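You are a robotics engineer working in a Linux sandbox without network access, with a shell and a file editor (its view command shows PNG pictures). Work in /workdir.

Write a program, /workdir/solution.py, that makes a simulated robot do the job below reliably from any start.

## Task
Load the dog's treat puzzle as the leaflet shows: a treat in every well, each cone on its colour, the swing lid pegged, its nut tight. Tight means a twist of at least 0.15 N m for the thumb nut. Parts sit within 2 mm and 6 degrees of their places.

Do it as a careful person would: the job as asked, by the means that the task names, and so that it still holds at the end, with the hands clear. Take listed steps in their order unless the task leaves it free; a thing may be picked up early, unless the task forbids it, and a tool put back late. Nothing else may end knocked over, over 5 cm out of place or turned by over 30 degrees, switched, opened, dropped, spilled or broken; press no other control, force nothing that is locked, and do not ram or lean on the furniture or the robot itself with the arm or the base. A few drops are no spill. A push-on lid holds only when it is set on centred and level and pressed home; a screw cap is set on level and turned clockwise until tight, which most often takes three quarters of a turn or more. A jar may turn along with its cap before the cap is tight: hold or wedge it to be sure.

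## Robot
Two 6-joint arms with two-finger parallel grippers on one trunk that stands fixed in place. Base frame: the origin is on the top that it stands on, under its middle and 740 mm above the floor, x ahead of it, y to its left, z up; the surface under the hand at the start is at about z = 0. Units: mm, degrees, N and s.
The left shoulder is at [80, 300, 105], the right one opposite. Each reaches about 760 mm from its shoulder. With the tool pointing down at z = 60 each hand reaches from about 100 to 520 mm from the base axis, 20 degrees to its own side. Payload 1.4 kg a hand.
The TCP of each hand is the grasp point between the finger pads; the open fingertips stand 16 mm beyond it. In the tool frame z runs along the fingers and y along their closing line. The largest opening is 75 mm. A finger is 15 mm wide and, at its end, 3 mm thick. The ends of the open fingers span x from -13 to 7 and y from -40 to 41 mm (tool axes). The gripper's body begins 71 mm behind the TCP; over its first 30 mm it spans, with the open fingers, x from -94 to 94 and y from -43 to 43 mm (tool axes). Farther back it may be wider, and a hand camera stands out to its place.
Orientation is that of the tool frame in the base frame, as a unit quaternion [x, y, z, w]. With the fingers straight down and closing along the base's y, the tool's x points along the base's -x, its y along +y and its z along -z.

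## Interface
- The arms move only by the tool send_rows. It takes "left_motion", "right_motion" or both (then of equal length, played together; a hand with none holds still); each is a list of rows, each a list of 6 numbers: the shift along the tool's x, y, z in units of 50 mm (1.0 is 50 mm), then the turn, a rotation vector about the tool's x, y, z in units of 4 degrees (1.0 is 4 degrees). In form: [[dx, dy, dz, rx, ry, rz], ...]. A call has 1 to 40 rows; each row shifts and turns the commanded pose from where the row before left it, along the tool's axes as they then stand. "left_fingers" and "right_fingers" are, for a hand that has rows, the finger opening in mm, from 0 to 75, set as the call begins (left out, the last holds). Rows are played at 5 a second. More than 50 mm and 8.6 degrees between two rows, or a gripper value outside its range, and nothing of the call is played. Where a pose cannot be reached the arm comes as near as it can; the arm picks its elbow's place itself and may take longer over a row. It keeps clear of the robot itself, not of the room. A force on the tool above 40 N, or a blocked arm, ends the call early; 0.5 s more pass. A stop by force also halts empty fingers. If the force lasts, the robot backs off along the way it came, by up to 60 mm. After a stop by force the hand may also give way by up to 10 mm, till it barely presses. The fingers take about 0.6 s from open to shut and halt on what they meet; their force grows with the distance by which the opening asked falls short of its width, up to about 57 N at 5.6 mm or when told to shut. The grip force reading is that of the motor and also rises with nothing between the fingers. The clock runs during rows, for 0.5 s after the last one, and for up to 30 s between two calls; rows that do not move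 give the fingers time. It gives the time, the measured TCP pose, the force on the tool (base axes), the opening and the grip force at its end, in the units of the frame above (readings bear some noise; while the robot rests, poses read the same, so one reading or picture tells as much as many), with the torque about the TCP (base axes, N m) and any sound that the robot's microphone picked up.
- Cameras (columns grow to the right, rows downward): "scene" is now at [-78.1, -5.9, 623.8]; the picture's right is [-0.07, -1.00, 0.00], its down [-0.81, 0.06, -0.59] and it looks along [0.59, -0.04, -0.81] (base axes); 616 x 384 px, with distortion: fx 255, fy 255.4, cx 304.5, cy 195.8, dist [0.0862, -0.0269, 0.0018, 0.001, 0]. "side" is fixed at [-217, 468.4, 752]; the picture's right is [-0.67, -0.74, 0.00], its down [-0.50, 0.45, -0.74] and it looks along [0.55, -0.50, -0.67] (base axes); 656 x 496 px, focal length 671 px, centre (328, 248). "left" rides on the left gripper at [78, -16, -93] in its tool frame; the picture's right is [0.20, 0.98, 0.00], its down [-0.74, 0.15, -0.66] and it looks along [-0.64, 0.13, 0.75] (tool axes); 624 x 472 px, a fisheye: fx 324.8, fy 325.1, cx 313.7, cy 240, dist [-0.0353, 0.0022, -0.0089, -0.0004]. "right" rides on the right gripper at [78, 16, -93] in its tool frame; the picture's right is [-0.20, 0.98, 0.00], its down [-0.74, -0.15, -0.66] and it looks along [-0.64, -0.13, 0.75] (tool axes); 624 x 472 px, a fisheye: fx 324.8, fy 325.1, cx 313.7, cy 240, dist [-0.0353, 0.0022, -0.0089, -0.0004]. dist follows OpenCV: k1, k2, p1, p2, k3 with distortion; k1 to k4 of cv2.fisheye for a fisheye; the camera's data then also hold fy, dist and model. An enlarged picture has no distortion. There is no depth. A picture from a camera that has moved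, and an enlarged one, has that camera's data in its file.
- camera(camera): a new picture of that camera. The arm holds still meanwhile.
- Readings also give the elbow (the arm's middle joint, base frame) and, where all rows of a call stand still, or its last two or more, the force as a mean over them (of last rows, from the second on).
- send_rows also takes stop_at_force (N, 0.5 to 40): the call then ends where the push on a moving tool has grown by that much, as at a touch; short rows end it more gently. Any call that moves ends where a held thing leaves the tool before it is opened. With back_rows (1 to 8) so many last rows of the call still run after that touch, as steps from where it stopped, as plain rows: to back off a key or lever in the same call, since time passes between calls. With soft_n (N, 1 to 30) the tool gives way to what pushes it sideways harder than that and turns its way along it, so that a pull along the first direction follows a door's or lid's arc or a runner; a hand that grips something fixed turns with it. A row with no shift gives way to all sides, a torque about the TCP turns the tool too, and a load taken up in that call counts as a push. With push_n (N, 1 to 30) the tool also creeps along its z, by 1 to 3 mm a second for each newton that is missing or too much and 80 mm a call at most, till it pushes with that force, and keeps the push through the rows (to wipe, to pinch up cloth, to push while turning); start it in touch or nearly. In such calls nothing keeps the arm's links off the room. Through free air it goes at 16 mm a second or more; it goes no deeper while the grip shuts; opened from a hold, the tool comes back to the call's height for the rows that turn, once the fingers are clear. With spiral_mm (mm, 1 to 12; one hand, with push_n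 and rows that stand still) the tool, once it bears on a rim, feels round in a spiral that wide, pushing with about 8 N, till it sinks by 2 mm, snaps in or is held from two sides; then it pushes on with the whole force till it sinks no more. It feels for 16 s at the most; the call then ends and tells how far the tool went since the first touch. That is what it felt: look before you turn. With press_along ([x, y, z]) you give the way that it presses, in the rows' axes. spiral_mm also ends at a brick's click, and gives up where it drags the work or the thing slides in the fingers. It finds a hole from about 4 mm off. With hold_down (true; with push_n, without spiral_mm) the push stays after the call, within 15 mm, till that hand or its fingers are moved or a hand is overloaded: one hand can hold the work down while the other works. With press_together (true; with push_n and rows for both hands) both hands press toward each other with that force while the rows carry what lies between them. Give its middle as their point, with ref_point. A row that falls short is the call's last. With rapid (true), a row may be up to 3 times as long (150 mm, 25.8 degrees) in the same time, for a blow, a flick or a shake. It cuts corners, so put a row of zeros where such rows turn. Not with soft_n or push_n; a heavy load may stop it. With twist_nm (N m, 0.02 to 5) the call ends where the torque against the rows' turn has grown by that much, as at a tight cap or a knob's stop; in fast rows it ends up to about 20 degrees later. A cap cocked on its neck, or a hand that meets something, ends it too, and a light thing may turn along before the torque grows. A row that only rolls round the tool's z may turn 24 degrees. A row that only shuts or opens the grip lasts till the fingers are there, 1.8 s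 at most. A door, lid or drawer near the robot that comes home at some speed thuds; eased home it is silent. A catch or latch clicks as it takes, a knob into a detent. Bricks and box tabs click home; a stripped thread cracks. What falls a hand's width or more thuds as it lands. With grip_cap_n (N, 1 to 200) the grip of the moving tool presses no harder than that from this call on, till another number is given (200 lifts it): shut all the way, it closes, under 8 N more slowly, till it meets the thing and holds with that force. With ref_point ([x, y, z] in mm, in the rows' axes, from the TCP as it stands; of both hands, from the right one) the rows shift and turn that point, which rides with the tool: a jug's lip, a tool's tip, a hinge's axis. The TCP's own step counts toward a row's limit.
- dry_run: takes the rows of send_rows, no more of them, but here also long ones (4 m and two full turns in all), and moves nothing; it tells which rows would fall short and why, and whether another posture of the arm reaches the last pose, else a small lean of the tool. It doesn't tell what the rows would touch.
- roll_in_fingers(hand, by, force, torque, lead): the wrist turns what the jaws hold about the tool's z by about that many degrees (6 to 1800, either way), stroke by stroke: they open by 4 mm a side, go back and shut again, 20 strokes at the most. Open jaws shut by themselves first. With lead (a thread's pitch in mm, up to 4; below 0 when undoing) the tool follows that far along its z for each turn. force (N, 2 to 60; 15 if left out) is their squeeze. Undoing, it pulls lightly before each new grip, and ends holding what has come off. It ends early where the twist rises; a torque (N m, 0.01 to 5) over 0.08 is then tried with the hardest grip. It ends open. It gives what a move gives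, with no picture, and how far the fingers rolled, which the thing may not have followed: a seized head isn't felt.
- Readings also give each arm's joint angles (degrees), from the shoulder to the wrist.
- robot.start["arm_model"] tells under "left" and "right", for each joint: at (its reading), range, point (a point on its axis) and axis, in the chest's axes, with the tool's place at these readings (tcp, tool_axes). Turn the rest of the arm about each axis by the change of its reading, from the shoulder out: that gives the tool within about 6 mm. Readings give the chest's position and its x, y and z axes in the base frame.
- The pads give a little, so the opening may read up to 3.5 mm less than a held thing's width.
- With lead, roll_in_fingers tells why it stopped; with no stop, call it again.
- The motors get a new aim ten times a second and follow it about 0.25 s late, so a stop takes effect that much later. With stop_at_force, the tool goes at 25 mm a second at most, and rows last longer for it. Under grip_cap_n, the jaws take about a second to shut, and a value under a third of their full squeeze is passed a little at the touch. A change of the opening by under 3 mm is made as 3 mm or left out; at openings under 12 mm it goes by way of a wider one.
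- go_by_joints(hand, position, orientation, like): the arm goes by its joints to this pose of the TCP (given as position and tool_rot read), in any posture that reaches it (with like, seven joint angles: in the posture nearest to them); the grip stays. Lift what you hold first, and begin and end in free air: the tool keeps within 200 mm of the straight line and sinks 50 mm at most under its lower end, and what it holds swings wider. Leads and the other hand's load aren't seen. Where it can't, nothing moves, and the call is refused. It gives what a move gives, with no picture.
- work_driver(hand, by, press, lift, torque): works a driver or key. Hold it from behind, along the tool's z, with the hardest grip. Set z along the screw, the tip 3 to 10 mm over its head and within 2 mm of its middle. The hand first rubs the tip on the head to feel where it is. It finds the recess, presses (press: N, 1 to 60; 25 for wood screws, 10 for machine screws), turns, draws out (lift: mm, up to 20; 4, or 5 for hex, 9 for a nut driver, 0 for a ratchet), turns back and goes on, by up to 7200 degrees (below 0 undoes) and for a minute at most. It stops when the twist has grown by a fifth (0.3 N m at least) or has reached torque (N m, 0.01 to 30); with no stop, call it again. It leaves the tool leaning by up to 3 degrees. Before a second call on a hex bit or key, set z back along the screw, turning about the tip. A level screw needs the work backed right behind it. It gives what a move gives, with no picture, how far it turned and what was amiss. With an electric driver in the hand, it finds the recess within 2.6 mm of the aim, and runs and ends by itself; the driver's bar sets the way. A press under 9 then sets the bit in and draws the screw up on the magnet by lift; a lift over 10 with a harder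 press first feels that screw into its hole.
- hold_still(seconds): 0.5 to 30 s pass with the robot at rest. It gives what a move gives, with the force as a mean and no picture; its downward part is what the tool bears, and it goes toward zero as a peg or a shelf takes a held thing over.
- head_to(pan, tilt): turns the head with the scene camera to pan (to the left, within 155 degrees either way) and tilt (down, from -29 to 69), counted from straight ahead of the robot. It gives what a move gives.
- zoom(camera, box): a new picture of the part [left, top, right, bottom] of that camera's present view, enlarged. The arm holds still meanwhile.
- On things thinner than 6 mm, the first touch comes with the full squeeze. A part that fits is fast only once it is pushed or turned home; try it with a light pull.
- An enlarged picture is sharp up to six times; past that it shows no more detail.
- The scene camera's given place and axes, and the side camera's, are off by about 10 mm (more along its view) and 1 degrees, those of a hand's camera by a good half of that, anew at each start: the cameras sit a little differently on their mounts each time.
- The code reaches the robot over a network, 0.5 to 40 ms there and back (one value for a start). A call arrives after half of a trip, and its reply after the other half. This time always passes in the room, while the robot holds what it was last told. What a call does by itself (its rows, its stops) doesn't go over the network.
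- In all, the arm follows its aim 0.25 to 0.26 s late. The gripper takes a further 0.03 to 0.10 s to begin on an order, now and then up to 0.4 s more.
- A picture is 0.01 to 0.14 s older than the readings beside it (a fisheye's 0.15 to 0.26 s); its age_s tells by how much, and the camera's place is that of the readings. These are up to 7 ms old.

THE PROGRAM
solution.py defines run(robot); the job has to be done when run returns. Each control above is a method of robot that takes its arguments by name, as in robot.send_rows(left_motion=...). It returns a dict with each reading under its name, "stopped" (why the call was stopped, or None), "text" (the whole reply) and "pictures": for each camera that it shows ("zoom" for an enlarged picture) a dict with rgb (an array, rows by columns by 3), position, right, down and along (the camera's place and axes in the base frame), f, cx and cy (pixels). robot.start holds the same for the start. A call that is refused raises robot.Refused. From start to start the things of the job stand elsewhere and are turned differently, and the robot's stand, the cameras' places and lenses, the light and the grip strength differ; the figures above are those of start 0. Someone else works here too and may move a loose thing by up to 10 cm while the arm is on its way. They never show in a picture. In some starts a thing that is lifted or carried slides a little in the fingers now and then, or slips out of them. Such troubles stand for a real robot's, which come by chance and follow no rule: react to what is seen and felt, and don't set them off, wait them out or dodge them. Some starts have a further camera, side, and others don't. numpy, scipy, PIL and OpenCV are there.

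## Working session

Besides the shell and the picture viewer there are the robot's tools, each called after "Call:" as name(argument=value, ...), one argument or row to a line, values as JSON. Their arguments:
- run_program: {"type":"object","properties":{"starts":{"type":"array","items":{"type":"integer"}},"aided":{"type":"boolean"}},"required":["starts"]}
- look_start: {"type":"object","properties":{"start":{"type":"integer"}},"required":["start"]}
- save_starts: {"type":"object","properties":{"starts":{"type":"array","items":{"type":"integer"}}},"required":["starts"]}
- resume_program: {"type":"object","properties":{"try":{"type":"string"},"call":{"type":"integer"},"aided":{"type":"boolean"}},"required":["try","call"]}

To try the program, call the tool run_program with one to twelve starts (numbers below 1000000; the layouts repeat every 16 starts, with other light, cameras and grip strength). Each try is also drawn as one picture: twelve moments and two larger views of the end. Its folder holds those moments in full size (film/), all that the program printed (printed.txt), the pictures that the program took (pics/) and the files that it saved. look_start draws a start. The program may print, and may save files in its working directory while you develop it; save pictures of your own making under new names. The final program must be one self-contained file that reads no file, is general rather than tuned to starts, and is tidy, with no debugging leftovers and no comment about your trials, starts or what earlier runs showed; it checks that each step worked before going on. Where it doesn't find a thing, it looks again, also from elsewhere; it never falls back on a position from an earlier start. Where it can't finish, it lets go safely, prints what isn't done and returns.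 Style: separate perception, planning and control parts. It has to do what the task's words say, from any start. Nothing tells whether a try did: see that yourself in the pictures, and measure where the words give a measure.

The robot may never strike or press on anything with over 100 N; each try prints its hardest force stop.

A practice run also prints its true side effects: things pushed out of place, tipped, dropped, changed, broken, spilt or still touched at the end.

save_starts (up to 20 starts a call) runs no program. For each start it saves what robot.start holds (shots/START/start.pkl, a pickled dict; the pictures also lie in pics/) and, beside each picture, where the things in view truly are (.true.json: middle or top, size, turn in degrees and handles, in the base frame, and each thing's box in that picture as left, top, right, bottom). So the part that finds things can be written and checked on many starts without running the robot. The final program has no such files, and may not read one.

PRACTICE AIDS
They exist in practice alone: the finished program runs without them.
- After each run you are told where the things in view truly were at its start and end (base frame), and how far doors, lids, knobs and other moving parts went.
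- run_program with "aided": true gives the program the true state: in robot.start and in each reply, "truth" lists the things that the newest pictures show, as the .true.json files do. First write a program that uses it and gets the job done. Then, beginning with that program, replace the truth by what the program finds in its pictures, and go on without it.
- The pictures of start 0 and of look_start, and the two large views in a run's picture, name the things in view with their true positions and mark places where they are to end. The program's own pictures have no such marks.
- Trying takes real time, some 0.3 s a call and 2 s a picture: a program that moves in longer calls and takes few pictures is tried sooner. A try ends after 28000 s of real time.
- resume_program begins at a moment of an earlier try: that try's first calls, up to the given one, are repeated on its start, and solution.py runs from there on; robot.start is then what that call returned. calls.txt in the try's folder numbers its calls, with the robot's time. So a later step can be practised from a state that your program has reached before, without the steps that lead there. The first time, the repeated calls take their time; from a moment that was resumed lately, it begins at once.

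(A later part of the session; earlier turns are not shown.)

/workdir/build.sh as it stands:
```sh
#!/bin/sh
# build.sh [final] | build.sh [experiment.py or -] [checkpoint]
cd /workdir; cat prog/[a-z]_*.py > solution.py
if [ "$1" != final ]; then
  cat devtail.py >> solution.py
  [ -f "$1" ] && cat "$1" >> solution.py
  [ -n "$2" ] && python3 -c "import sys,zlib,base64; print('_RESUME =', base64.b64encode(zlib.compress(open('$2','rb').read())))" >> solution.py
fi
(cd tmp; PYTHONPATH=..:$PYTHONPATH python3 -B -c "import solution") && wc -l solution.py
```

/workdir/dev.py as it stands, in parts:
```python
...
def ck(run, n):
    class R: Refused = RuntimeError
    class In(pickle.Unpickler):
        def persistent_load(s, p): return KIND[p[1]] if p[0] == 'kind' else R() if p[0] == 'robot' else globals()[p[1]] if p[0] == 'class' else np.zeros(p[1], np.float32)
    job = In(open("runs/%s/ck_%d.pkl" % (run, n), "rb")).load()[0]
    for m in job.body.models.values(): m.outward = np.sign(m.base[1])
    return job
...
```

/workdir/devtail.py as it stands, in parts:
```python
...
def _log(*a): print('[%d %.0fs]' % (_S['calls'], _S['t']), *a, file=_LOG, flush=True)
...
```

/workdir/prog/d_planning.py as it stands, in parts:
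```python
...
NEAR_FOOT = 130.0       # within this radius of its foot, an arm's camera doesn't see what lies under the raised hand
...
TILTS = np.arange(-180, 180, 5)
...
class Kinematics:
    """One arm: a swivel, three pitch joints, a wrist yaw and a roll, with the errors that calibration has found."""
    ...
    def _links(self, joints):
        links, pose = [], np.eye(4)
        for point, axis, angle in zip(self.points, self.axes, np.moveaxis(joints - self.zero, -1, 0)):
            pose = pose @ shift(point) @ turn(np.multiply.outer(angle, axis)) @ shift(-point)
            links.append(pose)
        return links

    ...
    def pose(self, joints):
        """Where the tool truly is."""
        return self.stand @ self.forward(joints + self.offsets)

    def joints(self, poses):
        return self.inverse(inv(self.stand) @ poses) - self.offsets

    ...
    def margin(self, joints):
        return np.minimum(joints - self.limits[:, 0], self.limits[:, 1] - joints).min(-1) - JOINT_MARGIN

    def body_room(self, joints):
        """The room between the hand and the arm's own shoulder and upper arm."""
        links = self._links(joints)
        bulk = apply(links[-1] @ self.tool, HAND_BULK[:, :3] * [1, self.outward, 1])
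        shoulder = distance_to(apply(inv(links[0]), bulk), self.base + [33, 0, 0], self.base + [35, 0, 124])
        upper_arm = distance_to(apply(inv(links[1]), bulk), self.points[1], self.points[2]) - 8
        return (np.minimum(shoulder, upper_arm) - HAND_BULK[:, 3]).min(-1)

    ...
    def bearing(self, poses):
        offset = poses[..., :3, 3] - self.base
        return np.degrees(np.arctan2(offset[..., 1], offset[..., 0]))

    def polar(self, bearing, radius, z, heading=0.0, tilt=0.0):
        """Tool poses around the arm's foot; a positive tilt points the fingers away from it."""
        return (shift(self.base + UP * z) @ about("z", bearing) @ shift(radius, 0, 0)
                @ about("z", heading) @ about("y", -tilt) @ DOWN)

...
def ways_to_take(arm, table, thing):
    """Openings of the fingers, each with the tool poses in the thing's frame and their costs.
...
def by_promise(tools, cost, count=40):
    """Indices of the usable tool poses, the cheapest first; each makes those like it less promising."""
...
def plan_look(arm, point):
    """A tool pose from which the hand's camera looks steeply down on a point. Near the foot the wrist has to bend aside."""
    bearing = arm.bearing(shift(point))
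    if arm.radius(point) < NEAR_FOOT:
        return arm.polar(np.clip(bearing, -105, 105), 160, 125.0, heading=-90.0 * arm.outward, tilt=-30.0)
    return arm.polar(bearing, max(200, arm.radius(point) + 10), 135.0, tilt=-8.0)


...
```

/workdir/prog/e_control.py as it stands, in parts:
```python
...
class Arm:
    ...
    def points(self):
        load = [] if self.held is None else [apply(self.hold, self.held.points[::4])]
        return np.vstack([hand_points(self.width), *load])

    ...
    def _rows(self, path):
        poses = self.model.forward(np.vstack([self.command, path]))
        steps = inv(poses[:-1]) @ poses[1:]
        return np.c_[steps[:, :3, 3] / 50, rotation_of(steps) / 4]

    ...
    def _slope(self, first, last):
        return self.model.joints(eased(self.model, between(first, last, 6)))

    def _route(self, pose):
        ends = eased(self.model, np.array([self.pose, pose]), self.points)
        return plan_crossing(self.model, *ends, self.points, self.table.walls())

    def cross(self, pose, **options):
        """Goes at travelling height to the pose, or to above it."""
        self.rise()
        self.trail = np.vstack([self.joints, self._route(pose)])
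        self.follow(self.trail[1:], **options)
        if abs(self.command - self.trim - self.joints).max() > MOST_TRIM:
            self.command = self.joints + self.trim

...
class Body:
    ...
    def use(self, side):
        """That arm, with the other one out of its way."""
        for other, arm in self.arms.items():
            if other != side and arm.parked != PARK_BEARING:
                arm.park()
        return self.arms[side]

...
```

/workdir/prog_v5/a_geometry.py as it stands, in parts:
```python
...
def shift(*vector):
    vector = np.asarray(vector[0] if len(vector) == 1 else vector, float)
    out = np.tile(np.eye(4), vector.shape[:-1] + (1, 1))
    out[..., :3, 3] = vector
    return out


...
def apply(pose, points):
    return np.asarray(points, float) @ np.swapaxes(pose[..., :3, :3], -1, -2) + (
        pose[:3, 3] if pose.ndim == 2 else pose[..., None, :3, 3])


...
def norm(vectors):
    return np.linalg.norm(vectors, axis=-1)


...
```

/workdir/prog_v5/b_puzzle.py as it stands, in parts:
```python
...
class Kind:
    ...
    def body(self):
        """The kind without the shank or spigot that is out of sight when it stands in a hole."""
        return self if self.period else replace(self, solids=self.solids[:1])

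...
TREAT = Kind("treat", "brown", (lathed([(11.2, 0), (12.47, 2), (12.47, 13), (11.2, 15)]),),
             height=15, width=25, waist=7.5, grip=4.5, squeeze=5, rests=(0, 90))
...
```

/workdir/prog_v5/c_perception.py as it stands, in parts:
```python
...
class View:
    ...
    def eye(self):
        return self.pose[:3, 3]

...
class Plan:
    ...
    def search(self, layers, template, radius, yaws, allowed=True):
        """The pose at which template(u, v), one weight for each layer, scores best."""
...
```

View /workdir/runs/037_start72/film.png

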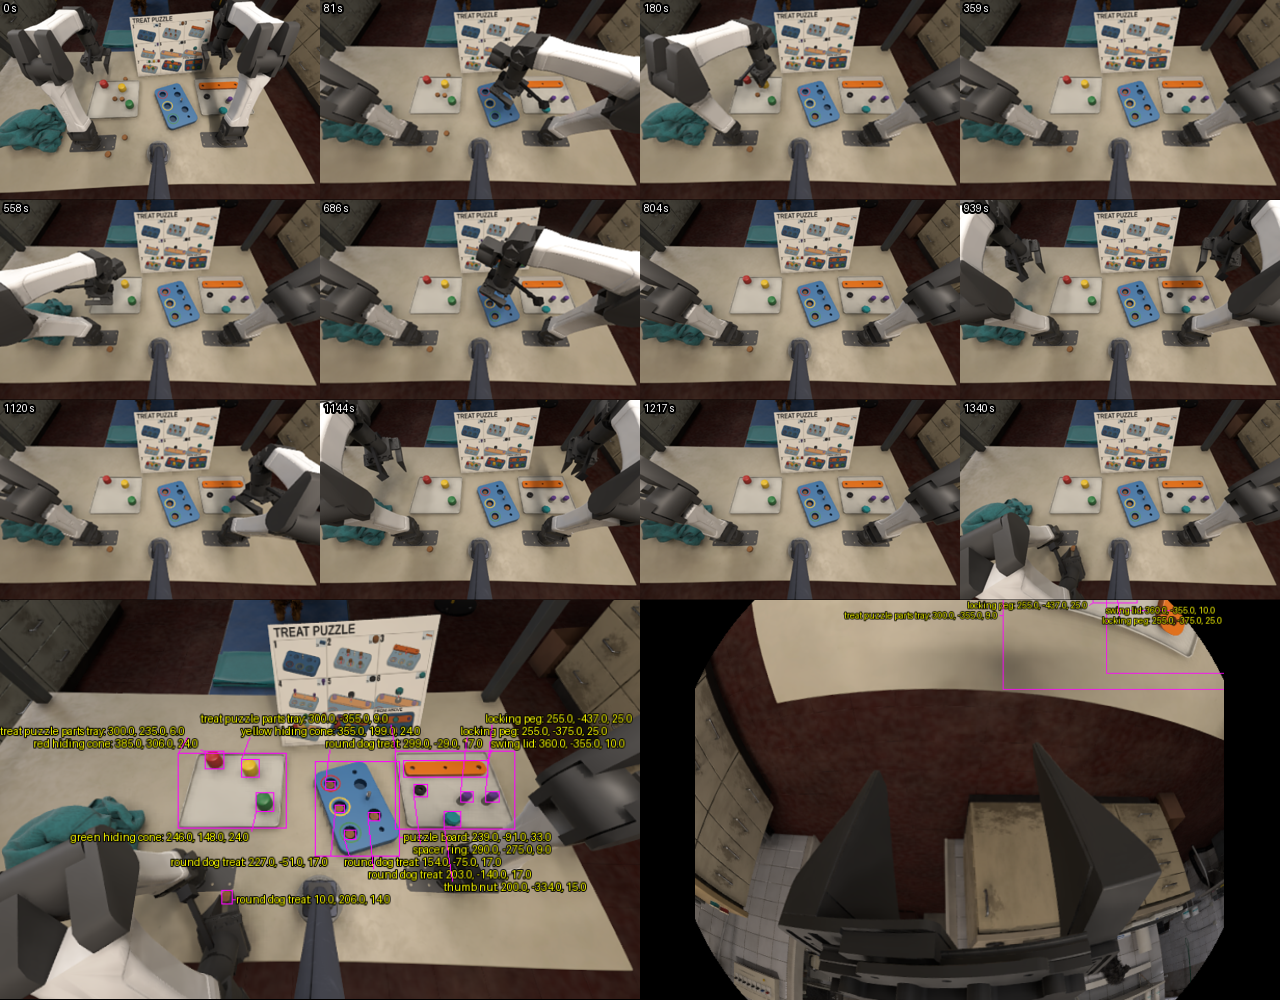

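```bash
cd /workdir; grep -v "dry_run\|survey\|search\|locate_board" runs/037_start72/trace.txt | sed -n '24,70p' | cut -c1-240; cat tmp/u2.py
```

```text
[616 791s] plan_move ==== right treat from [ 343.2 -403.1    4. ] to (-48.0, 36.0) cost 30.5
[620 800s] locate_resting treat NONE q=0.18/20/2  at False lean False
[620 800s] SETBACK the treat is not where it was seen
[630 804s] plan_move ==== left treat from [  8.7 224.6   0. ] to (-48.0, 36.0) cost 33.3
[673 876s] plan_move ==== left treat from [  8.7 224.6   0. ] to (-48.0, 36.0) cost 33.3
[696 900s] locate_resting treat q=1.00/80/1 [ 0.8 -0.7  1.7 -0.   0.   0. ] at [  6.3 225.9   1.7] lean 0
[723 910s] settle [ 1.7  1.1 -0.6  0.2  0.2  0.1] trim [-0.2 -0.2  0.5 -0.2 -0.1 -0.3]
[724 910s] locate_resting treat q=1.00/110/1 [-1.4 -2.  -0.1  0.   0.  -0. ] at [  4.9 223.9   1.6] lean 0
[725 911s] send_rows | left hand out of reach, approached as far as the arm can: row 3 (row 3: the arm would meet the robot's body; short by 4.0 mm and 0.0 degrees) left joints allow a turn about the tool's z of: [30.0, 0.0]
[725 911s] SETBACK the left arm fell short of its aim
[726 912s] send_rows | left hand out of reach, approached as far as the arm can: row 1 (row 1: the arm would meet the robot's body; short by 6.0 mm and 2.0 degrees) left joints allow a turn about the tool's z of: [30.0, 0.0]
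[726 912s] SETBACK the left arm fell short of its aim
[738 926s] plan_move ==== left treat from [  8.7 224.6   0. ] to (-48.0, 36.0) cost 37.3
[781 1000s] plan_move ==== left treat from [  8.7 224.6   0. ] to (-48.0, 36.0) cost 37.3
[795 1023s] locate_resting treat q=1.00/98/1 [ 0.3 -0.6  1.8  0.   0.1  0. ] at [  6.8 226.1   1.8] lean 0
[823 1036s] settle [ 0.6 -0.5 -0.4  0.1  0.1 -0.1] trim [-0.4  0.1  0.7 -0.5  0.1  0.1]
[824 1036s] locate_resting treat q=1.00/110/1 [-1.7 -2.3 -0.2  0.   0.  -0. ] at [  5.1 223.8   1.6] lean 0
[825 1038s] send_rows | left hand out of reach, approached as far as the arm can: row 2 (row 2: the arm would meet the robot's body; short by 3.0 mm and 0.0 degrees) left joints allow a turn about the tool's z of: [20.0, 0.0]
[825 1038s] SETBACK the left arm fell short of its aim
[837 1049s] plan_move ==== left treat from [  8.6 224.6   0. ] to (-48.0, 36.0) cost 41.3
[880 1122s] plan_move ==== right treat from [ 344. -402.    4.] to (-48.0, 36.0) cost 34.4
[884 1127s] locate_resting treat NONE q=0.05/5/2  at False lean False
[884 1127s] SETBACK the treat is not where it was seen
[894 1130s] plan_move ==== left treat from [  8.7 224.6   0. ] to (-48.0, 36.0) cost 41.1
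[937 1204s] plan_move ==== right treat from [ 343.9 -403.1    4. ] to (-48.0, 36.0) cost 39.5
[941 1214s] locate_resting treat NONE q=0.09/9/2  at False lean False
[941 1214s] SETBACK the treat is not where it was seen
[951 1217s] plan_move ==== left treat from [  8.7 224.7   0. ] to (-48.0, 36.0) cost 41.3
[994 1290s] plan_move ==== left treat from [  8.7 224.7   0. ] to (-48.0, 36.0) cost 41.3
[1016 1313s] locate_resting treat q=1.00/71/1 [ 0.7 -0.9  1.6 -0.   0.  -0. ] at [  6.  226.    1.6] lean 0
[1044 1326s] settle [-0.3 -0.5  0.4 -0.1  0.1  0.1] trim [-0.5 -0.3 -0.   0.4  0.5  0.2]
[1045 1326s] locate_resting treat q=1.00/110/1 [-1.6 -1.5 -0.3  0.   0.  -0. ] at [  4.4 224.5   1.3] lean 0
[1047 1328s] lower left -0.3 [-0.3 -0. ]
[1048 1335s] grip width 23.8 hold [-8.3 -0.  19.3] tilt 40 q [145.  14. 133.  71. 100. -14.]
[1049 1336s] send_rows | left hand out of reach, approached as far as the arm can: row 2 (row 2: the arm would meet the robot's body; short by 3.0 mm and 0.0 degrees) left joints allow a turn about the tool's z of: [0.0, 0.0]
[1049 1336s] SETBACK the left arm fell short of its aim
[1050 1337s] send_rows | left hand out of reach, approached as far as the arm can: row 1 (row 1: the arm would meet the robot's body; short by 15.0 mm and 1.0 degrees) left joints allow a turn about the tool's z of: [0.0, 0.0]
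[1050 1337s] SETBACK the left arm fell short of its aim
[1051 1337s] send_rows | left hand out of reach, approached as far as the arm can: row 1 (row 1: the arm would meet the robot's body; short by 8.0 mm and 2.0 degrees) left joints allow a turn about the tool's z of: [0.0, 0.0]
[1051 1337s] SETBACK the left arm fell short of its aim
[1052 1338s] send_rows | left hand out of reach, approached as far as the arm can: row 1 (row 1: the arm would meet the robot's body; short by 14.0 mm and 1.0 degrees) left joints allow a turn about the tool's z of: [0.0, 0.0]
[1052 1338s] SETBACK the left arm fell short of its aim
[1053 1339s] send_rows | left hand out of reach, approached as far as the arm can: row 1 (row 1: the arm would meet the robot's body; short by 8.0 mm and 2.0 degrees) left joints allow a turn about the tool's z of: [0.0, 0.0]
[1053 1339s] SETBACK the left arm fell short of its aim
[1054 1340s] send_rows | left hand out of reach, approached as far as the arm can: row 1 (row 1: the arm would meet the robot's body; short by 15.0 mm and 1.0 degrees) left joints allow a turn about the tool's z of: [0.0, 0.0]
[1054 1340s] SETBACK the left arm fell short of its aim
[1054 1340s] Traceback (most recent call last):
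exec(open('dev.py').read())
for run,n,side,kind in (('035_start56',204,'left',TREAT),('035_start54',428,'right',NUT),('032_start45',423,'right',NUT)):
    job=ck(run,n); T=job.table; m=job.body.models[side]
    th=[t for t in T.loose if t.kind is kind][0]
    A,G,c=ways_to_take(m,T,th); G=th.pose@G
    print(run,A,np.isfinite(c).sum((1,2)))
    for i in list(by_promise(G,c))[:30 if kind is TREAT else 6]:
        j=m.joints(G[i]); z=G[i][:3,2]
        print(i[0],TILTS[i[1]],'az',round(np.degrees(np.arctan2(-z[1],-z[0]))),round(c[i],1),j.round(),m.body_room(j).round(1),m.margin(j).round(1))
```

```bash
cd /workdir; cat > tmp/v2.py <<'E'
exec(open('dev.py').read())
job=ck('036_start72',252); T=job.table
th=[t for t in T.loose if t.kind is TREAT][0]; print(th.middle)
for side in ('right','left'):
    m=job.body.models[side]; print(m.limits.T, m.points, m.zero)
    if side=='right': Kinematics.trespass_=Kinematics.trespass; Kinematics.trespass=lambda s,p:0
    else: Kinematics.trespass=Kinematics.trespass_
    A,G,c=ways_to_take(m,T,th); G=th.pose@G
    print(side,A,np.isfinite(c).sum((1,2)))
    for i in list(by_promise(G,c))[:24]:
        j=m.joints(G[i]); z=G[i][:3,2]; w=apply(m._links(j)[4],m.points[4]); sw=np.radians(m.bearing(shift(w)))
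        d=-m.base[0]*np.sin(sw)+m.base[1]*np.cos(sw)
        print(i[0],TILTS[i[1]],'az',round(np.degrees(np.arctan2(-z[1],-z[0]))),round(c[i],1),j.round(),m.body_room(j).round(1),m.margin(j).round(1),w.round(),'mast',round(d))
E
PYTHONPATH=.:$PYTHONPATH python tmp/v2.py
```

```text
[  8.64 224.57   7.5 ]
[[-148.  -88.   20.  -88.    2. -118.]
 [ 173.  118.  175.   88.  178.  118.]] [[  60.   -300.2    64.  ]
 [  80.   -300.14  104.9 ]
 [ 198.2  -300.14  341.  ]
 [ 449.91 -300.25  357.6 ]
 [ 489.41 -300.21  283.64]
 [ 449.84 -300.22  248.35]] [ 0.   26.59 73.39 80.02 90.    0.  ]
right [35.] [39]
0 -25 az -30 7.2 [ 92.  55.  45.  65.  68. -55.] 210.7 15.3 [ 37. 245. 216.] mast -47
0 -30 az -120 8.3 [ 99.  44.  66.  44. 107.  35.] 258.8 35.8 [-22. 215. 220.] mast -12
0 -30 az -45 8.3 [ 92.  45.  64.  46.  69. -39.] 238.1 33.8 [ 43. 224. 218.] mast -50
0 -30 az -105 8.3 [ 98.  41.  72.  38. 100.  20.] 253.0 42.3 [ -9. 208. 222.] mast -19
0 -30 az -135 8.3 [100.  49.  57.  54. 113.  51.] 237.8 25.6 [-33. 224. 217.] mast -7
0 35 az -150 10.1 [ 111.   52.   63.   57.  124. -102.] 227.3 8.3 [-124.  191.  155.] mast 49
0 -35 az -150 9.9 [102.  54.  48.  64. 122.  69.] 212.5 15.6 [-56. 229. 208.] mast 6
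0 35 az -15 12.0 [81. 56. 56. 63. 54. 97.] 214.8 13.4 [146. 228. 148.] mast -108
0 -40 az -90 11.8 [97. 32. 91. 15. 93.  6.] 279.1 63.5 [  6. 172. 217.] mast -25
0 -40 az -30 11.9 [ 88.  45.  67.  45.  54. -55.] 247.3 35.3 [ 79. 220. 205.] mast -71
0 40 az -15 12.0 [80. 57. 58. 61. 49. 96.] 217.7 14.3 [156. 226. 135.] mast -113
0 40 az -150 12.1 [ 112.   52.   65.   54.  129. -101.] 231.1 9.0 [-134.  186.  143.] mast 55
0 -45 az -60 14.2 [ 91.  31.  94.  11.  69. -21.] 286.6 58.9 [ 55. 170. 209.] mast -57
0 -35 az -105 9.8 [ 98.  37.  81.  28. 102.  20.] 273.2 51.7 [-13. 192. 220.] mast -16
0 -35 az -135 9.9 [102.  45.  64.  48. 118.  51.] 247.7 32.4 [-44. 213. 214.] mast 1
0 -40 az -150 11.9 [104.  52.  53.  60. 127.  69.] 218.6 19.9 [-69. 221. 203.] mast 14
0 -45 az -75 14.2 [94. 29. 98.  6. 81. -8.] 284.9 68.5 [ 31. 159. 211.] mast -41
0 -30 az -30 12.0 [ 91.  50.  54.  57.  64. -55.] 230.2 22.5 [ 52. 236. 214.] mast -55
0 -35 az -120 9.8 [100.  40.  74.  36. 111.  35.] 271.8 44.2 [-30. 200. 218.] mast -6
0 -25 az -45 13.0 [ 93.  50.  54.  55.  73. -39.] 212.8 25.1 [ 31. 236. 220.] mast -44
0 -45 az -90 14.2 [97. 29. 99.  6. 94.  5.] 289.8 68.1 [  6. 155. 211.] mast -24
0 -45 az -30 14.3 [ 86.  43.  73.  38.  50. -55.] 253.3 39.8 [ 92. 212. 199.] mast -78
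0 -45 az -150 14.3 [106.  50.  58.  56. 132.  70.] 223.2 23.9 [-83. 213. 196.] mast 23
0 -40 az -120 11.8 [101.  37.  82.  28. 114.  34.] 280.4 52.5 [-37. 186. 214.] mast 0
[[-148.  -88.   20.  -88.    2. -118.]
 [ 173.  118.  175.   88.  178.  118.]] [[ 60.   299.8   64.  ]
 [ 80.   299.82 104.9 ]
 [194.1  299.8  343.  ]
 [446.21 299.79 351.5 ]
 [485.75 299.82 277.45]
 [446.22 299.74 242.17]] [ 0.   25.62 76.22 78.17 90.    0.  ]
left [35. 67. 67. 35. 67. 67.] [11 24 17 16 26 25]
0 35 az -75 12.2 [ 92.   8. 137.  69.  77.  15.] 13.4 11.0 [ 52.  64. 116.] mast 49
1 30 az -90 12.3 [106.   5. 137.  68.  79.  16.] 22.5 12.0 [ -7.  69. 130.] mast -26
0 35 az -105 13.9 [111.  11. 134.  71.  84.   6.] 7.3 9.3 [-28.  65. 116.] mast -49
0 40 az -75 13.0 [ 91.  13. 135.  71.  76.  14.] 18.0 9.4 [ 54.  57. 101.] mast 53
0 40 az -120 17.0 [120.  17. 131.  73.  87.   1.] 4.7 7.1 [-70.  74. 102.] mast -97
1 25 az -75 15.0 [ 99.  -3. 140.  66.  77.  23.] 7.7 14.4 [ 27.  79. 143.] mast 15
1 30 az -105 14.7 [115.   6. 135.  69.  82.  10.] 13.1 11.3 [-44.  79. 131.] mast -73
2 20 az -180 20.2 [148. -11. 144.  64.  98. -29.] -4.0 16.2 [-114.  189.  157.] mast -221
0 40 az -60 18.0 [ 81.  11. 139.  69.  73.  18.] 3.6 11.0 [ 94.  72. 101.] mast 104
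0 40 az -105 14.9 [110.  16. 131.  73.  83.   5.] 11.2 7.4 [-30.  58. 102.] mast -48
2 25 az -180 21.0 [150.  -5. 142.  65. 100. -26.] -3.7 15.1 [-126.  191.  146.] mast -229
1 20 az -75 17.6 [100.  -8. 143.  64.  79.  25.] 2.5 15.7 [ 22.  90. 155.] mast 6
3 40 az -135 22.7 [129.  17. 130.  73.  91.  -3.] 2.7 6.9 [-108.   95.  103.] mast -144
0 30 az -105 14.9 [111.   5. 136.  69.  84.   7.] 3.2 11.2 [-26.  74. 130.] mast -51
1 35 az -60 18.1 [ 87.   6. 139.  67.  72.  24.] 6.5 12.8 [ 73.  70. 116.] mast 77
2 40 az -165 24.9 [144.  14. 134.  71. 100. -15.] -3.0 9.5 [-144.  154.  104.] mast -209
5 35 az 165 24.6 [163.   4. 141.  66. 105. -25.] 0.2 1.6 [-155.  236.  119.] mast -270
3 40 az -75 15.5 [ 91.  14. 134.  71.  77.  13.] 23.7 9.0 [ 56.  51. 101.] mast 55
1 35 az -120 18.2 [124.  11. 133.  71.  85.   5.] 6.3 9.1 [-81.  89. 117.] mast -117
2 40 az -150 24.7 [135.  16. 132.  72.  97. -10.] -2.8 8.2 [-121.  117.  103.] mast -169
4 40 az -45 26.3 [ 75.  10. 140.  67.  68.  25.] 2.9 12.7 [121.  80. 101.] mast 138
5 20 az -180 22.5 [148. -10. 144.  64.  98. -29.] -2.9 16.2 [-117.  190.  157.] mast -223
1 15 az -75 22.1 [102. -14. 145.  63.  80.  28.] -2.8 16.8 [ 17. 102. 166.] mast -5
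0 35 az -90 15.6 [101.  10. 135.  70.  80.  11.] 14.9 10.0 [ 12.  60. 116.] mast 0
```

```bash
cd /workdir; cat > exp/e20.py <<'E'
def _resumed(robot, job):
    import re
    T = job.table; th = [t for t in T.loose if t.kind is TREAT][0]; out = []
    Kinematics.trespass = lambda s, p: 0
    for side in ('right', 'left'):
        arm = job.body.use(side); m = arm.model
        arm.cross(plan_look(m, th.middle) if side == 'left' else m.polar(50, 420, 150.0))
        _w = NEAR_FOOT; globals()['NEAR_FOOT'] = 2000
        A, G, c = ways_to_take(m, T, th); G = th.pose @ G; globals()['NEAR_FOOT'] = _w
        for i in np.argwhere(np.isfinite(c)):
            i = tuple(i); tool = G[i]
            if side == 'right' and (i[0] not in (0, 3) or not -70 < np.degrees(np.arctan2(-tool[1, 2], -tool[0, 2])) < 30): continue
            route = arm._route(tool); slope = arm._slope(m.pose(route[-1]), tool)
            r = route[::-1 - len(route) // 30][::-1]
            way = np.vstack([r, slope, m.joints(tool)])
            txt = robot._r.dry_run(**{side + '_motion': arm._rows(way + arm.trim).tolist()})['text']
            bad = re.search(r'fall short: row ([\d, ]+)', txt); bad = [int(x) - len(r) for x in bad.group(1).split(',')] if bad else []
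            by = re.search(r'short by ([\d.]+) mm', txt)
            ok = None
            if not bad:
                ok = []
                for d in ([4,0,0],[-4,0,0],[0,4,0],[0,-4,0],[0,0,12],[0,0,25]):
                    w2 = np.vstack([way, m.joints(shift(*d) @ tool)])
                    ok.append(int('fall short' not in robot._r.dry_run(**{side + '_motion': arm._rows(w2 + arm.trim).tolist()})['text']))
            j = m.joints(tool); z = tool[:3, 2]
            _log(side, i[0], TILTS[i[1]], 'az', round(np.degrees(np.arctan2(-z[1], -z[0]))), 'c', round(c[i], 1), j.round(), 'room', m.body_room(j).round(1), bad, by and by.group(1), 'NOPOSE' if 'no clear' in txt else '', ok)
E
./build.sh exp/e20.py runs/036_start72/ck_252.pkl
```

```text
2036 solution.py
```

Call:
resume_program(
  try="036_start72",
  call=252,
)

```text
start 72: the program ran to its end; ended at 394 s after 222 calls; force stops 0; side effects: none; picture: runs/038_start72/film.png
truly, at the start (base frame, mm): puzzle board middle [239.0, -91.0, 33.0], turned -162.0 degrees; round dog treat middle [291.0, 235.0, 12.0], turned 11.0 degrees; round dog treat middle [78.0, 159.0, 8.0], turned 65.0 degrees; round dog treat middle [9.0, 224.0, 8.0], turned -172.0 degrees; round dog treat middle [433.0, 192.0, 8.0], turned -158.0 degrees; round dog treat middle [288.0, 195.0, 12.0], turned -90.0 degrees; red hiding cone middle [385.0, 306.0, 24.0], turned 71.0 degrees; yellow hiding cone middle [355.0, 199.0, 24.0], turned -158.0 degrees; green hiding cone middle [246.0, 148.0, 24.0], turned 90.0 degrees; swing lid middle [360.0, -355.0, 10.0], turned -90.0 degrees; spacer ring middle [290.0, -275.0, 9.0], turned -90.0 degrees; locking peg middle [255.0, -375.0, 25.0], turned -90.0 degrees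; locking peg middle [255.0, -437.0, 25.0], turned -90.0 degrees; thumb nut middle [200.0, -334.0, 15.0], turned 99.0 degrees; treat puzzle parts tray middle [300.0, 235.0, 6.0], turned -90.0 degrees; treat puzzle parts tray middle [300.0, -355.0, 9.0], turned -90.0 degrees
truly, at the end (base frame, mm): puzzle board middle [239.0, -91.0, 33.0], turned -162.0 degrees; round dog treat middle [299.0, -29.0, 17.0], turned -85.0 degrees; round dog treat middle [154.0, -75.0, 17.0], turned 33.0 degrees; round dog treat middle [9.0, 224.0, 8.0], turned -172.0 degrees; round dog treat middle [203.0, -140.0, 17.0], turned -133.0 degrees; round dog treat middle [227.0, -51.0, 17.0], turned -125.0 degrees; red hiding cone middle [385.0, 306.0, 24.0], turned 71.0 degrees; yellow hiding cone middle [355.0, 199.0, 24.0], turned -159.0 degrees; green hiding cone middle [246.0, 148.0, 24.0], turned 90.0 degrees; swing lid middle [360.0, -355.0, 10.0], turned -90.0 degrees; spacer ring middle [290.0, -275.0, 9.0], turned -90.0 degrees; locking peg middle [255.0, -375.0, 25.0], turned -90.0 degrees; locking peg middle [255.0, -437.0, 25.0], turned -90.0 degrees; thumb nut middle [200.0, -334.0, 15.0], turned 99.0 degrees; treat puzzle parts tray middle [300.0, 235.0, 6.0], turned -90.0 degrees; treat puzzle parts tray middle [300.0, -355.0, 9.0], turned -90.0 degrees
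```

```bash
cd /workdir; grep "\] right" runs/038_start72/trace.txt | cut -d']' -f2- | cut -c1-150; echo; grep "\] left" runs/038_start72/trace.txt | cut -d']' -f2- | awk '{print}' | sort -k5,5n -k3,3n | cut -c1-140 | grep -v "az -1[012]\|az -90\|az -75"
```

```text
 right 0 -45 az -60 c 14.2 [ 91.  31.  94.  11.  69. -21.] room 286.6 [0, 4, 5, 6] 24.0 NOPOSE None
 right 0 -45 az -45 c 20.8 [ 88.  36.  86.  22.  58. -37.] room 281.1 [0, 1, 2, 3, 4, 5, 6, 7] 47.0 NOPOSE None
 right 0 -45 az -30 c 14.3 [ 86.  43.  73.  38.  50. -55.] room 253.3 [-1, 0, 1, 2, 3, 4, 5, 6, 7] 22.0 NOPOSE None
 right 0 -40 az -45 c 22.4 [ 89.  38.  80.  30.  62. -38.] room 274.7 [-1, 0, 1, 2, 3, 4, 5, 6, 7] 5.0 NOPOSE None
 right 0 -40 az -30 c 11.9 [ 88.  45.  67.  45.  54. -55.] room 247.3 [-1, 0, 1, 2, 3, 4, 5, 6, 7] 34.0 NOPOSE None
 right 0 -40 az -15 c 24.0 [ 87.  55.  47.  66.  50. -75.] room 205.5 [-2, -1, 0, 5, 6] 22.0 NOPOSE None
 right 0 -35 az -45 c 16.6 [ 91.  41.  73.  38.  65. -38.] room 259.7 [-1, 0, 1, 2, 3, 4, 5, 6, 7] 22.0 NOPOSE None
 right 0 -35 az -30 c 13.3 [ 89.  47.  61.  51.  59. -55.] room 239.7 [-2, -1, 0, 5, 6] 6.0 NOPOSE None
 right 0 -30 az -45 c 8.3 [ 92.  45.  64.  46.  69. -39.] room 238.1 [-1, 0, 1, 2, 3, 4, 5, 6, 7] 46.0 NOPOSE None
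 right 0 -30 az -30 c 12.0 [ 91.  50.  54.  57.  64. -55.] room 230.2 [-2, -1, 0] 11.0 NOPOSE None
 right 0 -25 az -45 c 13.0 [ 93.  50.  54.  55.  73. -39.] room 212.8 [-2, -1, 0, 1, 2, 3, 4, 5, 6, 7] 9.0 NOPOSE None
 right 0 -25 az -30 c 7.2 [ 92.  55.  45.  65.  68. -55.] room 210.7 [-2, -1, 0, 1, 2, 3, 4, 5, 6, 7] 19.0 NOPOSE None
 right 0 -20 az -45 c 15.9 [ 94.  56.  42.  65.  76. -39.] room 182.2 [-2, -1, 0, 1, 2, 3, 4, 5, 6, 7] 17.0 NOPOSE None
 right 0 30 az -15 c 17.1 [82. 56. 53. 65. 59. 98.] room 210.9 [0, 1, 2, 3, 4, 5, 6] 15.0 NOPOSE None
 right 0 35 az -15 c 12.0 [81. 56. 56. 63. 54. 97.] room 214.8 [0, 2, 3, 4, 5, 6] 14.0 NOPOSE None
 right 0 40 az -15 c 12.0 [80. 57. 58. 61. 49. 96.] room 217.7 [0, 1, 2, 3, 4, 5, 6] 13.0 NOPOSE None
 right 3 -45 az -60 c 17.8 [ 90.  30.  96.  11.  69. -22.] room 284.8 [0, 4, 5, 6] 9.0 NOPOSE None
 right 3 -45 az -45 c 18.6 [ 88.  35.  88.  21.  58. -37.] room 281.0 [0, 1, 2, 3, 4, 5, 6, 7] 38.0 NOPOSE None
 right 3 -45 az -30 c 20.5 [ 86.  42.  74.  39.  49. -55.] room 252.8 [-1, 0, 1, 2, 3, 4, 5, 6, 7] 20.0 NOPOSE None
 right 3 -40 az -60 c 22.2 [ 91.  33.  89.  20.  71. -22.] room 274.0 [0, 4, 5, 6] 31.0 NOPOSE None
 right 3 -40 az -45 c 24.9 [ 89.  37.  81.  29.  61. -38.] room 274.8 [0, 1, 2, 3, 4, 5, 6, 7] 50.0 NOPOSE None
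 right 3 -40 az -30 c 15.5 [ 87.  44.  68.  45.  54. -56.] room 247.1 [-1, 0, 1, 2, 3, 4, 5, 6, 7] 29.0 NOPOSE None
 right 3 -35 az -45 c 23.1 [ 90.  40.  74.  37.  65. -39.] room 260.8 [-1, 0, 1, 2, 3, 4, 5, 6, 7] 12.0 NOPOSE None
 right 3 -35 az -30 c 14.5 [ 89.  46.  62.  51.  59. -56.] room 239.9 [-1, 0, 5, 6] 34.0 NOPOSE None
 right 3 -30 az -45 c 13.4 [ 91.  44.  66.  46.  69. -39.] room 240.0 [-1, 0, 1, 2, 3, 4, 5, 6, 7] 41.0 NOPOSE None
 right 3 -30 az -30 c 15.9 [ 90.  50.  55.  57.  63. -56.] room 230.7 [-2, -1, 0, 6] 7.0 NOPOSE None
 right 3 -25 az -45 c 13.3 [ 93.  49.  56.  54.  73. -39.] room 215.0 [-2, -1, 0, 1, 2, 3, 4, 5, 6, 7] 6.0 NOPOSE None
 right 3 -25 az -30 c 12.6 [ 92.  54.  46.  64.  68. -55.] room 212.9 [-2, -1, 0] 21.0 NOPOSE None
 right 3 -20 az -45 c 18.5 [ 94.  55.  44.  64.  76. -39.] room 185.1 [-2, -1, 0, 1, 2, 3, 4, 5, 6, 7] 17.0 NOPOSE None
 right 3 25 az -15 c 21.5 [83. 56. 50. 68. 64. 98.] room 205.6 [0, 1, 3, 4, 5, 6] 12.0 NOPOSE None
 right 3 30 az -15 c 15.8 [81. 56. 53. 66. 59. 97.] room 210.4 [0, 2, 3, 4, 5, 6] 10.0 NOPOSE None
 right 3 35 az -15 c 13.7 [80. 56. 55. 63. 54. 96.] room 214.0 [0, 1, 2, 3, 4, 5, 6] 9.0 NOPOSE None
 right 3 40 az -15 c 15.6 [79. 57. 57. 61. 49. 95.] room 216.6 [1, 2, 3, 4, 5, 6] 14.0 NOPOSE None

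 left 2 20 az -180 c 20.2 [148. -11. 144.  64.  98. -29.] room -4.0 [7] 8.0 NOPOSE None
 left 5 20 az -180 c 22.5 [148. -10. 144.  64.  98. -29.] room -2.9 [7] 8.0 NOPOSE None
 left 2 25 az -180 c 21.0 [150.  -5. 142.  65. 100. -26.] room -3.7 [7] 9.0 NOPOSE None
 left 5 25 az -180 c 23.8 [150.  -4. 142.  65. 100. -26.] room -3.3 [7] 9.0 NOPOSE None
 left 2 30 az -180 c 22.4 [151.   0. 140.  66. 101. -24.] room -3.8 [7] 9.0 NOPOSE None
 left 5 30 az -180 c 24.7 [152.   1. 140.  66. 101. -23.] room -2.8 [7] 7.0 NOPOSE None
 left 2 35 az -180 c 23.5 [153.   6. 139.  67. 103. -21.] room -3.3 [7] 6.0 NOPOSE None
 left 5 35 az -180 c 25.4 [154.   7. 137.  68. 102. -21.] room -1.7 [7] 4.0 NOPOSE None
 left 2 40 az -180 c 24.5 [154.  12. 137.  69. 104. -19.] room -2.1 [7] 3.0 NOPOSE None
 left 5 40 az -180 c 25.9 [155.  13. 135.  69. 103. -18.] room 0.1 [] None  [1, 1, 1, 1, 1, 1]
 left 5 35 az -165 c 26.7 [144.   9. 135.  69.  99. -16.] room -3.5 [7] 3.0 NOPOSE None
 left 2 40 az -165 c 24.9 [144.  14. 134.  71. 100. -15.] room -3.0 [] None  [1, 1, 1, 1, 1, 1]
 left 5 40 az -165 c 25.7 [145.  15. 132.  71. 100. -14.] room 0.2 [] None  [1, 1, 1, 1, 1, 1]
 left 5 35 az -150 c 27.1 [134.  11. 133.  70.  96. -11.] room -4.0 [] None  [1, 1, 1, 1, 0, 0]
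 left 2 40 az -150 c 24.7 [135.  16. 132.  72.  97. -10.] room -2.8 [] None  [1, 1, 1, 1, 0, 0]
 left 3 40 az -150 c 27.7 [139.  16. 131.  72.  94.  -7.] room -2.6 [] None  [1, 1, 1, 1, 0, 0]
 left 4 40 az -150 c 32.4 [143.  16. 132.  72.  92.  -4.] room -3.5 [] None  [1, 1, 1, 1, 0, 0]
 left 5 40 az -150 c 24.9 [135.  17. 130.  72.  97. -10.] room 1.0 [] None  [1, 1, 1, 1, 0, 0]
 left 1 35 az -135 c 27.0 [133.  11. 134.  71.  88.  -0.] room -3.9 [7] 10.0 NOPOSE None
 left 3 35 az -135 c 26.0 [129.  12. 132.  71.  91.  -3.] room -3.1 [5, 7] 3.0 NOPOSE None
 left 4 35 az -135 c 27.7 [133.  12. 132.  71.  88.  -0.] room -0.2 [7] 5.0 NOPOSE None
 left 5 35 az -135 c 26.4 [125.  12. 132.  71.  93.  -7.] room -3.0 [7] 6.0 NOPOSE None
 left 0 40 az -135 c 23.1 [129.  16. 131.  73.  91.  -3.] room -1.4 [5, 6, 7] 13.0 NOPOSE None
 left 1 40 az -135 c 24.6 [133.  16. 131.  73.  88.  -0.] room 1.3 [5, 6, 7] 11.0 NOPOSE None
 left 2 40 az -135 c 23.7 [125.  16. 131.  73.  93.  -6.] room -1.5 [5, 6, 7] 5.0 NOPOSE None
 left 3 40 az -135 c 22.7 [129.  17. 130.  73.  91.  -3.] room 2.7 [5, 6, 7] 11.0 NOPOSE None
 left 4 40 az -135 c 24.2 [133.  17. 130.  73.  88.   0.] room 5.3 [5, 6, 7] 13.0 NOPOSE None
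 left 5 40 az -135 c 23.2 [126.  17. 129.  73.  93.  -6.] room 2.7 [5, 6, 7] 6.0 NOPOSE None
 left 4 20 az -60 c 27.7 [ 91. -10. 144.  64.  77.  31.] room -4.7 [4, 5, 6, 7] 13.0 NOPOSE None
 left 1 25 az -60 c 23.1 [ 90.  -5. 143.  65.  75.  29.] room -2.5 [4, 5, 6, 7] 11.0 NOPOSE None
 left 4 25 az -60 c 24.0 [ 89.  -4. 142.  65.  75.  28.] room 0.6 [4, 5, 6, 7] 14.0 NOPOSE None
 left 1 30 az -60 c 20.0 [ 88.   1. 141.  66.  73.  26.] room 2.1 [4, 5, 6, 7] 15.0 NOPOSE None
 left 3 30 az -60 c 23.0 [ 83.   0. 142.  67.  75.  22.] room -1.4 [3, 4, 5, 6, 7] 10.0 NOPOSE None
 left 4 30 az -60 c 20.3 [ 87.   1. 140.  66.  74.  26.] room 5.8 [4, 5, 6, 7] 19.0 NOPOSE None
 left 0 35 az -60 c 20.5 [ 82.   5. 141.  68.  74.  20.] room -0.9 [3, 4, 5, 6, 7] 8.0 NOPOSE None
 left 1 35 az -60 c 18.1 [ 87.   6. 139.  67.  72.  24.] room 6.5 [4, 5, 6, 7] 20.0 NOPOSE None
 left 3 35 az -60 c 19.2 [ 82.   6. 139.  68.  74.  20.] room 4.0 [3, 4, 5, 6, 7] 9.0 NOPOSE None
 left 4 35 az -60 c 20.5 [ 86.   7. 138.  68.  72.  23.] room 10.9 [3, 4, 5, 6, 7] 4.0 NOPOSE None
 left 0 40 az -60 c 18.0 [ 81.  11. 139.  69.  73.  18.] room 3.6 [3, 4, 5, 6, 7] 7.0 NOPOSE None
 left 1 40 az -60 c 18.9 [ 85.  12. 137.  69.  71.  21.] room 10.7 [4, 5, 6, 7] 19.0 NOPOSE None
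 left 3 40 az -60 c 19.0 [ 81.  12. 137.  69.  74.  17.] room 9.0 [4, 5, 6, 7] 23.0 NOPOSE None
 left 4 40 az -60 c 21.1 [ 85.  13. 136.  69.  71.  21.] room 15.7 [4, 5, 6, 7] 19.0 NOPOSE None
 left 5 40 az -60 c 26.2 [ 77.  11. 138.  70.  76.  14.] room 4.9 [3, 4, 5, 6, 7] 11.0 NOPOSE None
 left 1 35 az -45 c 27.7 [ 77.   3. 143.  66.  69.  28.] room -4.8 [4, 5, 6, 7] 16.0 NOPOSE None
 left 4 35 az -45 c 28.5 [ 76.   4. 142.  66.  70.  28.] room -1.3 [4, 5, 6, 7] 19.0 NOPOSE None
 left 1 40 az -45 c 26.8 [ 75.   9. 141.  67.  68.  25.] room -1.3 [4, 5, 6, 7] 19.0 NOPOSE None
 left 4 40 az -45 c 26.3 [ 75.  10. 140.  67.  68.  25.] room 2.9 [4, 5, 6, 7] 18.0 NOPOSE None
 left 5 30 az 165 c 26.6 [162.  -2. 143.  65. 104. -28.] room -4.4 [] None  [1, 1, 1, 1, 1, 0]
 left 2 35 az 165 c 27.3 [163.   3. 142.  66. 105. -26.] room -4.1 [4, 5, 6, 7] 17.0  None
 left 5 35 az 165 c 24.6 [163.   4. 141.  66. 105. -25.] room 0.2 [] None  [0, 1, 0, 1, 0, 0]
 left 2 40 az 165 c 26.6 [164.   9. 140.  67. 107. -23.] room -0.5 [4, 5, 6, 7] 4.0 NOPOSE None
 left 5 40 az 165 c 26.3 [165.  10. 139.  68. 106. -22.] room 0.5 [] None  [1, 1, 0, 1, 1, 0]
```

```bash
cd /workdir; cat > exp/e21.py <<'E'
def _run(robot):
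    import re
    R = Rotation.from_quat(robot.start['left_tool_rot']).as_matrix()
    _log(robot.start['text'][:1500])
    def probe(tag):
        for size in (8, 20):
            line = []
            for d in product((-1, 0, 1), repeat=3):
                if d[2] < 0: continue
                v = R.T @ (np.array(d) / max(np.linalg.norm(d), 1) * size) / 50
                t = robot._r.dry_run(left_motion=[[*v.tolist(), 0, 0, 0]])['text']
                by = re.search(r'short by ([\d.]+) mm', t); line.append('%s:%s' % (''.join('-0+'[k + 1] for k in d), by.group(1) if by else 'ok'))
            _log(tag, size, ' '.join(line))
        line = []
        for k in range(3):
            for s in (-6, 6):
                v = R.T @ (np.eye(3)[k] * s) / 4
                t = robot._r.dry_run(left_motion=[[0, 0, 0, *v.tolist()]])['text']
                by = re.search(r'short by ([\d.]+) mm and ([\d.]+)', t); line.append('%s%d:%s' % ('xyz'[k], s, by.groups() if by else 'ok'))
        _log(tag, 'rot', ' '.join(line), t[-200:])
    probe('held')
    r = robot.send_rows(left_motion=[[0] * 6] * 4, left_fingers=67); _log(r['text'][-400:])
    probe('open')
    r = robot.send_rows(left_motion=[[0] * 6] * 4, left_fingers=35); _log(r['text'][-400:])
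    probe('35')
E
./build.sh exp/e21.py; grep -n "^30[2-6]" runs/036_start72/calls.txt
```

```text
2034 solution.py
302:302 387.6 s send_rows
303:303 388.8 s send_rows
304:304 395.5 s send_rows
305:305 396.5 s send_rows
306:306 397.2 s send_rows
```

Call:
resume_program(
  try="036_start72",
  call=304,
)

```text
start 72: the program ran to its end; ended at 405 s after 128 calls; force stops 0; side effects: none; picture: runs/039_start72/film.png
truly, at the start (base frame, mm): puzzle board middle [239.0, -91.0, 33.0], turned -162.0 degrees; round dog treat middle [291.0, 235.0, 12.0], turned 11.0 degrees; round dog treat middle [78.0, 159.0, 8.0], turned 65.0 degrees; round dog treat middle [9.0, 224.0, 8.0], turned -172.0 degrees; round dog treat middle [433.0, 192.0, 8.0], turned -158.0 degrees; round dog treat middle [288.0, 195.0, 12.0], turned -90.0 degrees; red hiding cone middle [385.0, 306.0, 24.0], turned 71.0 degrees; yellow hiding cone middle [355.0, 199.0, 24.0], turned -158.0 degrees; green hiding cone middle [246.0, 148.0, 24.0], turned 90.0 degrees; swing lid middle [360.0, -355.0, 10.0], turned -90.0 degrees; spacer ring middle [290.0, -275.0, 9.0], turned -90.0 degrees; locking peg middle [255.0, -375.0, 25.0], turned -90.0 degrees; locking peg middle [255.0, -437.0, 25.0], turned -90.0 degrees; thumb nut middle [200.0, -334.0, 15.0], turned 99.0 degrees; treat puzzle parts tray middle [300.0, 235.0, 6.0], turned -90.0 degrees; treat puzzle parts tray middle [300.0, -355.0, 9.0], turned -90.0 degrees
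truly, at the end (base frame, mm): puzzle board middle [239.0, -91.0, 33.0], turned -162.0 degrees; round dog treat middle [299.0, -29.0, 17.0], turned -85.0 degrees; round dog treat middle [154.0, -75.0, 17.0], turned 33.0 degrees; round dog treat middle [13.0, 209.0, 8.0], turned -175.0 degrees; round dog treat middle [203.0, -140.0, 17.0], turned -133.0 degrees; round dog treat middle [227.0, -51.0, 17.0], turned -125.0 degrees; red hiding cone middle [385.0, 306.0, 24.0], turned 71.0 degrees; yellow hiding cone middle [355.0, 199.0, 24.0], turned -159.0 degrees; green hiding cone middle [246.0, 148.0, 24.0], turned 90.0 degrees; swing lid middle [360.0, -355.0, 10.0], turned -90.0 degrees; spacer ring middle [290.0, -275.0, 9.0], turned -90.0 degrees; locking peg middle [255.0, -375.0, 25.0], turned -90.0 degrees; locking peg middle [255.0, -437.0, 25.0], turned -90.0 degrees; thumb nut middle [200.0, -334.0, 15.0], turned 99.0 degrees; treat puzzle parts tray middle [300.0, 235.0, 6.0], turned -90.0 degrees; treat puzzle parts tray middle [300.0, -355.0, 9.0], turned -90.0 degrees
```

```bash
cd /workdir; cut -c1-420 runs/039_start72/trace.txt
```

```text
[0 0s] time_s: 395.5
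left_position: [10.2, 217.3, 28.9]
left_tool_rot: [0.93, 0.144, 0.333, -0.064]
left_ft_force: [-0.1, -0.6, 0.6]
left_mean force: [0.01, 0.08, 0.09]
left_moment: [0.0, -0.01, -0.02]
left_gripper_width: 23.5
left_grasp_force: 7.2
left_joint angles: [144.8, 14.5, 0.0, 132.8, 71.3, 99.8, -14.1]
left_elbow: [-11.0, 249.8, 361.0]
right_position: [125.4, -535.5, 201.1]
right_tool_rot: [0.601, 0.789, -0.087, 0.09]
right_ft_force: [-0.2, -0.3, -0.2]
right_mean force: [-0.09, 0.07, 0.02]
right_moment: [0.01, 0.0, 0.0]
right_gripper_width: 75.0
right_grasp_force: 0.0
right_joint angles: [-73.3, -6.9, 0.0, 92.7, 80.0, 92.0, 1.1]
right_elbow: [57.0, -289.0, 367.1]
left joints allow a turn about the tool's z of: [10.0, -10.0]
chest position: [0.0, -0.2, 104.9]
chest axes: [[1.0, 0.0, 0.0], [0.0, 1.0, 0.0], [0.0, 0.0, 1.0]]
head pan, tilt: [0.0, 62.0]
[0 0s] held 8 --0:ok --+:ok -00:ok -0+:ok -+0:ok -++:ok 0-0:ok 0-+:ok 000:ok 00+:5.0 0+0:4.0 0++:5.0 +-0:ok +-+:4.0 +00:5.0 +0+:6.0 ++0:5.0 +++:6.0
[0 0s] held 20 --0:ok --+:ok -00:ok -0+:ok -+0:ok -++:ok 0-0:ok 0-+:13.0 000:ok 00+:16.0 0+0:16.0 0++:18.0 +-0:14.0 +-+:16.0 +00:17.0 +0+:17.0 ++0:17.0 +++:18.0
[0 0s] held rot x-6:('0.0', '4.0') x6:ok y-6:ok y6:ok z-6:ok z6:ok every row is in reach
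[1 399s] mean force: [0.04, 0.08, -0.09]
right_moment: [-0.01, -0.05, 0.0]
right_gripper_width: 75.0
right_grasp_force: 0.1
right_joint angles: [-73.3, -6.9, 0.0, 92.7, 80.0, 92.0, 1.1]
right_elbow: [57.0, -289.0, 367.1]
left joints allow a turn about the tool's z of: [20.0, -10.0]
chest position: [0.0, -0.2, 104.9]
chest axes: [[1.0, 0.0, 0.0], [0.0, 1.0, 0.0], [0.0, 0.0, 1.0]]
head pan, tilt: [0.0, 62.0]
[1 399s] open 8 --0:ok --+:ok -00:ok -0+:ok -+0:ok -++:ok 0-0:ok 0-+:ok 000:ok 00+:ok 0+0:4.0 0++:ok +-0:ok +-+:ok +00:4.0 +0+:ok ++0:5.0 +++:ok
[1 399s] open 20 --0:ok --+:ok -00:ok -0+:ok -+0:ok -++:ok 0-0:ok 0-+:ok 000:ok 00+:ok 0+0:16.0 0++:10.0 +-0:4.0 +-+:7.0 +00:16.0 +0+:6.0 ++0:17.0 +++:15.0
[1 399s] open rot x-6:('0.0', '4.0') x6:ok y-6:ok y6:ok z-6:ok z6:ok every row is in reach
[2 404s] _mean force: [-0.23, 0.04, -0.07]
right_moment: [0.02, 0.0, 0.02]
right_gripper_width: 75.0
right_grasp_force: 0.1
right_joint angles: [-73.3, -6.9, 0.0, 92.7, 80.0, 92.0, 1.1]
right_elbow: [57.0, -289.0, 367.1]
left joints allow a turn about the tool's z of: [10.0, -10.0]
chest position: [0.0, -0.2, 104.9]
chest axes: [[1.0, 0.0, 0.0], [0.0, 1.0, 0.0], [0.0, 0.0, 1.0]]
head pan, tilt: [0.0, 62.0]
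[2 404s] 35 8 --0:ok --+:ok -00:ok -0+:ok -+0:ok -++:ok 0-0:ok 0-+:ok 000:ok 00+:ok 0+0:4.0 0++:3.0 +-0:ok +-+:ok +00:4.0 +0+:4.0 ++0:5.0 +++:5.0
[2 404s] 35 20 --0:ok --+:ok -00:ok -0+:ok -+0:ok -++:ok 0-0:ok 0-+:9.0 000:ok 00+:15.0 0+0:16.0 0++:16.0 +-0:12.0 +-+:15.0 +00:16.0 +0+:16.0 ++0:17.0 +++:16.0
[2 404s] 35 rot x-6:('0.0', '4.0') x6:ok y-6:ok y6:ok z-6:ok z6:ok every row is in reach
```

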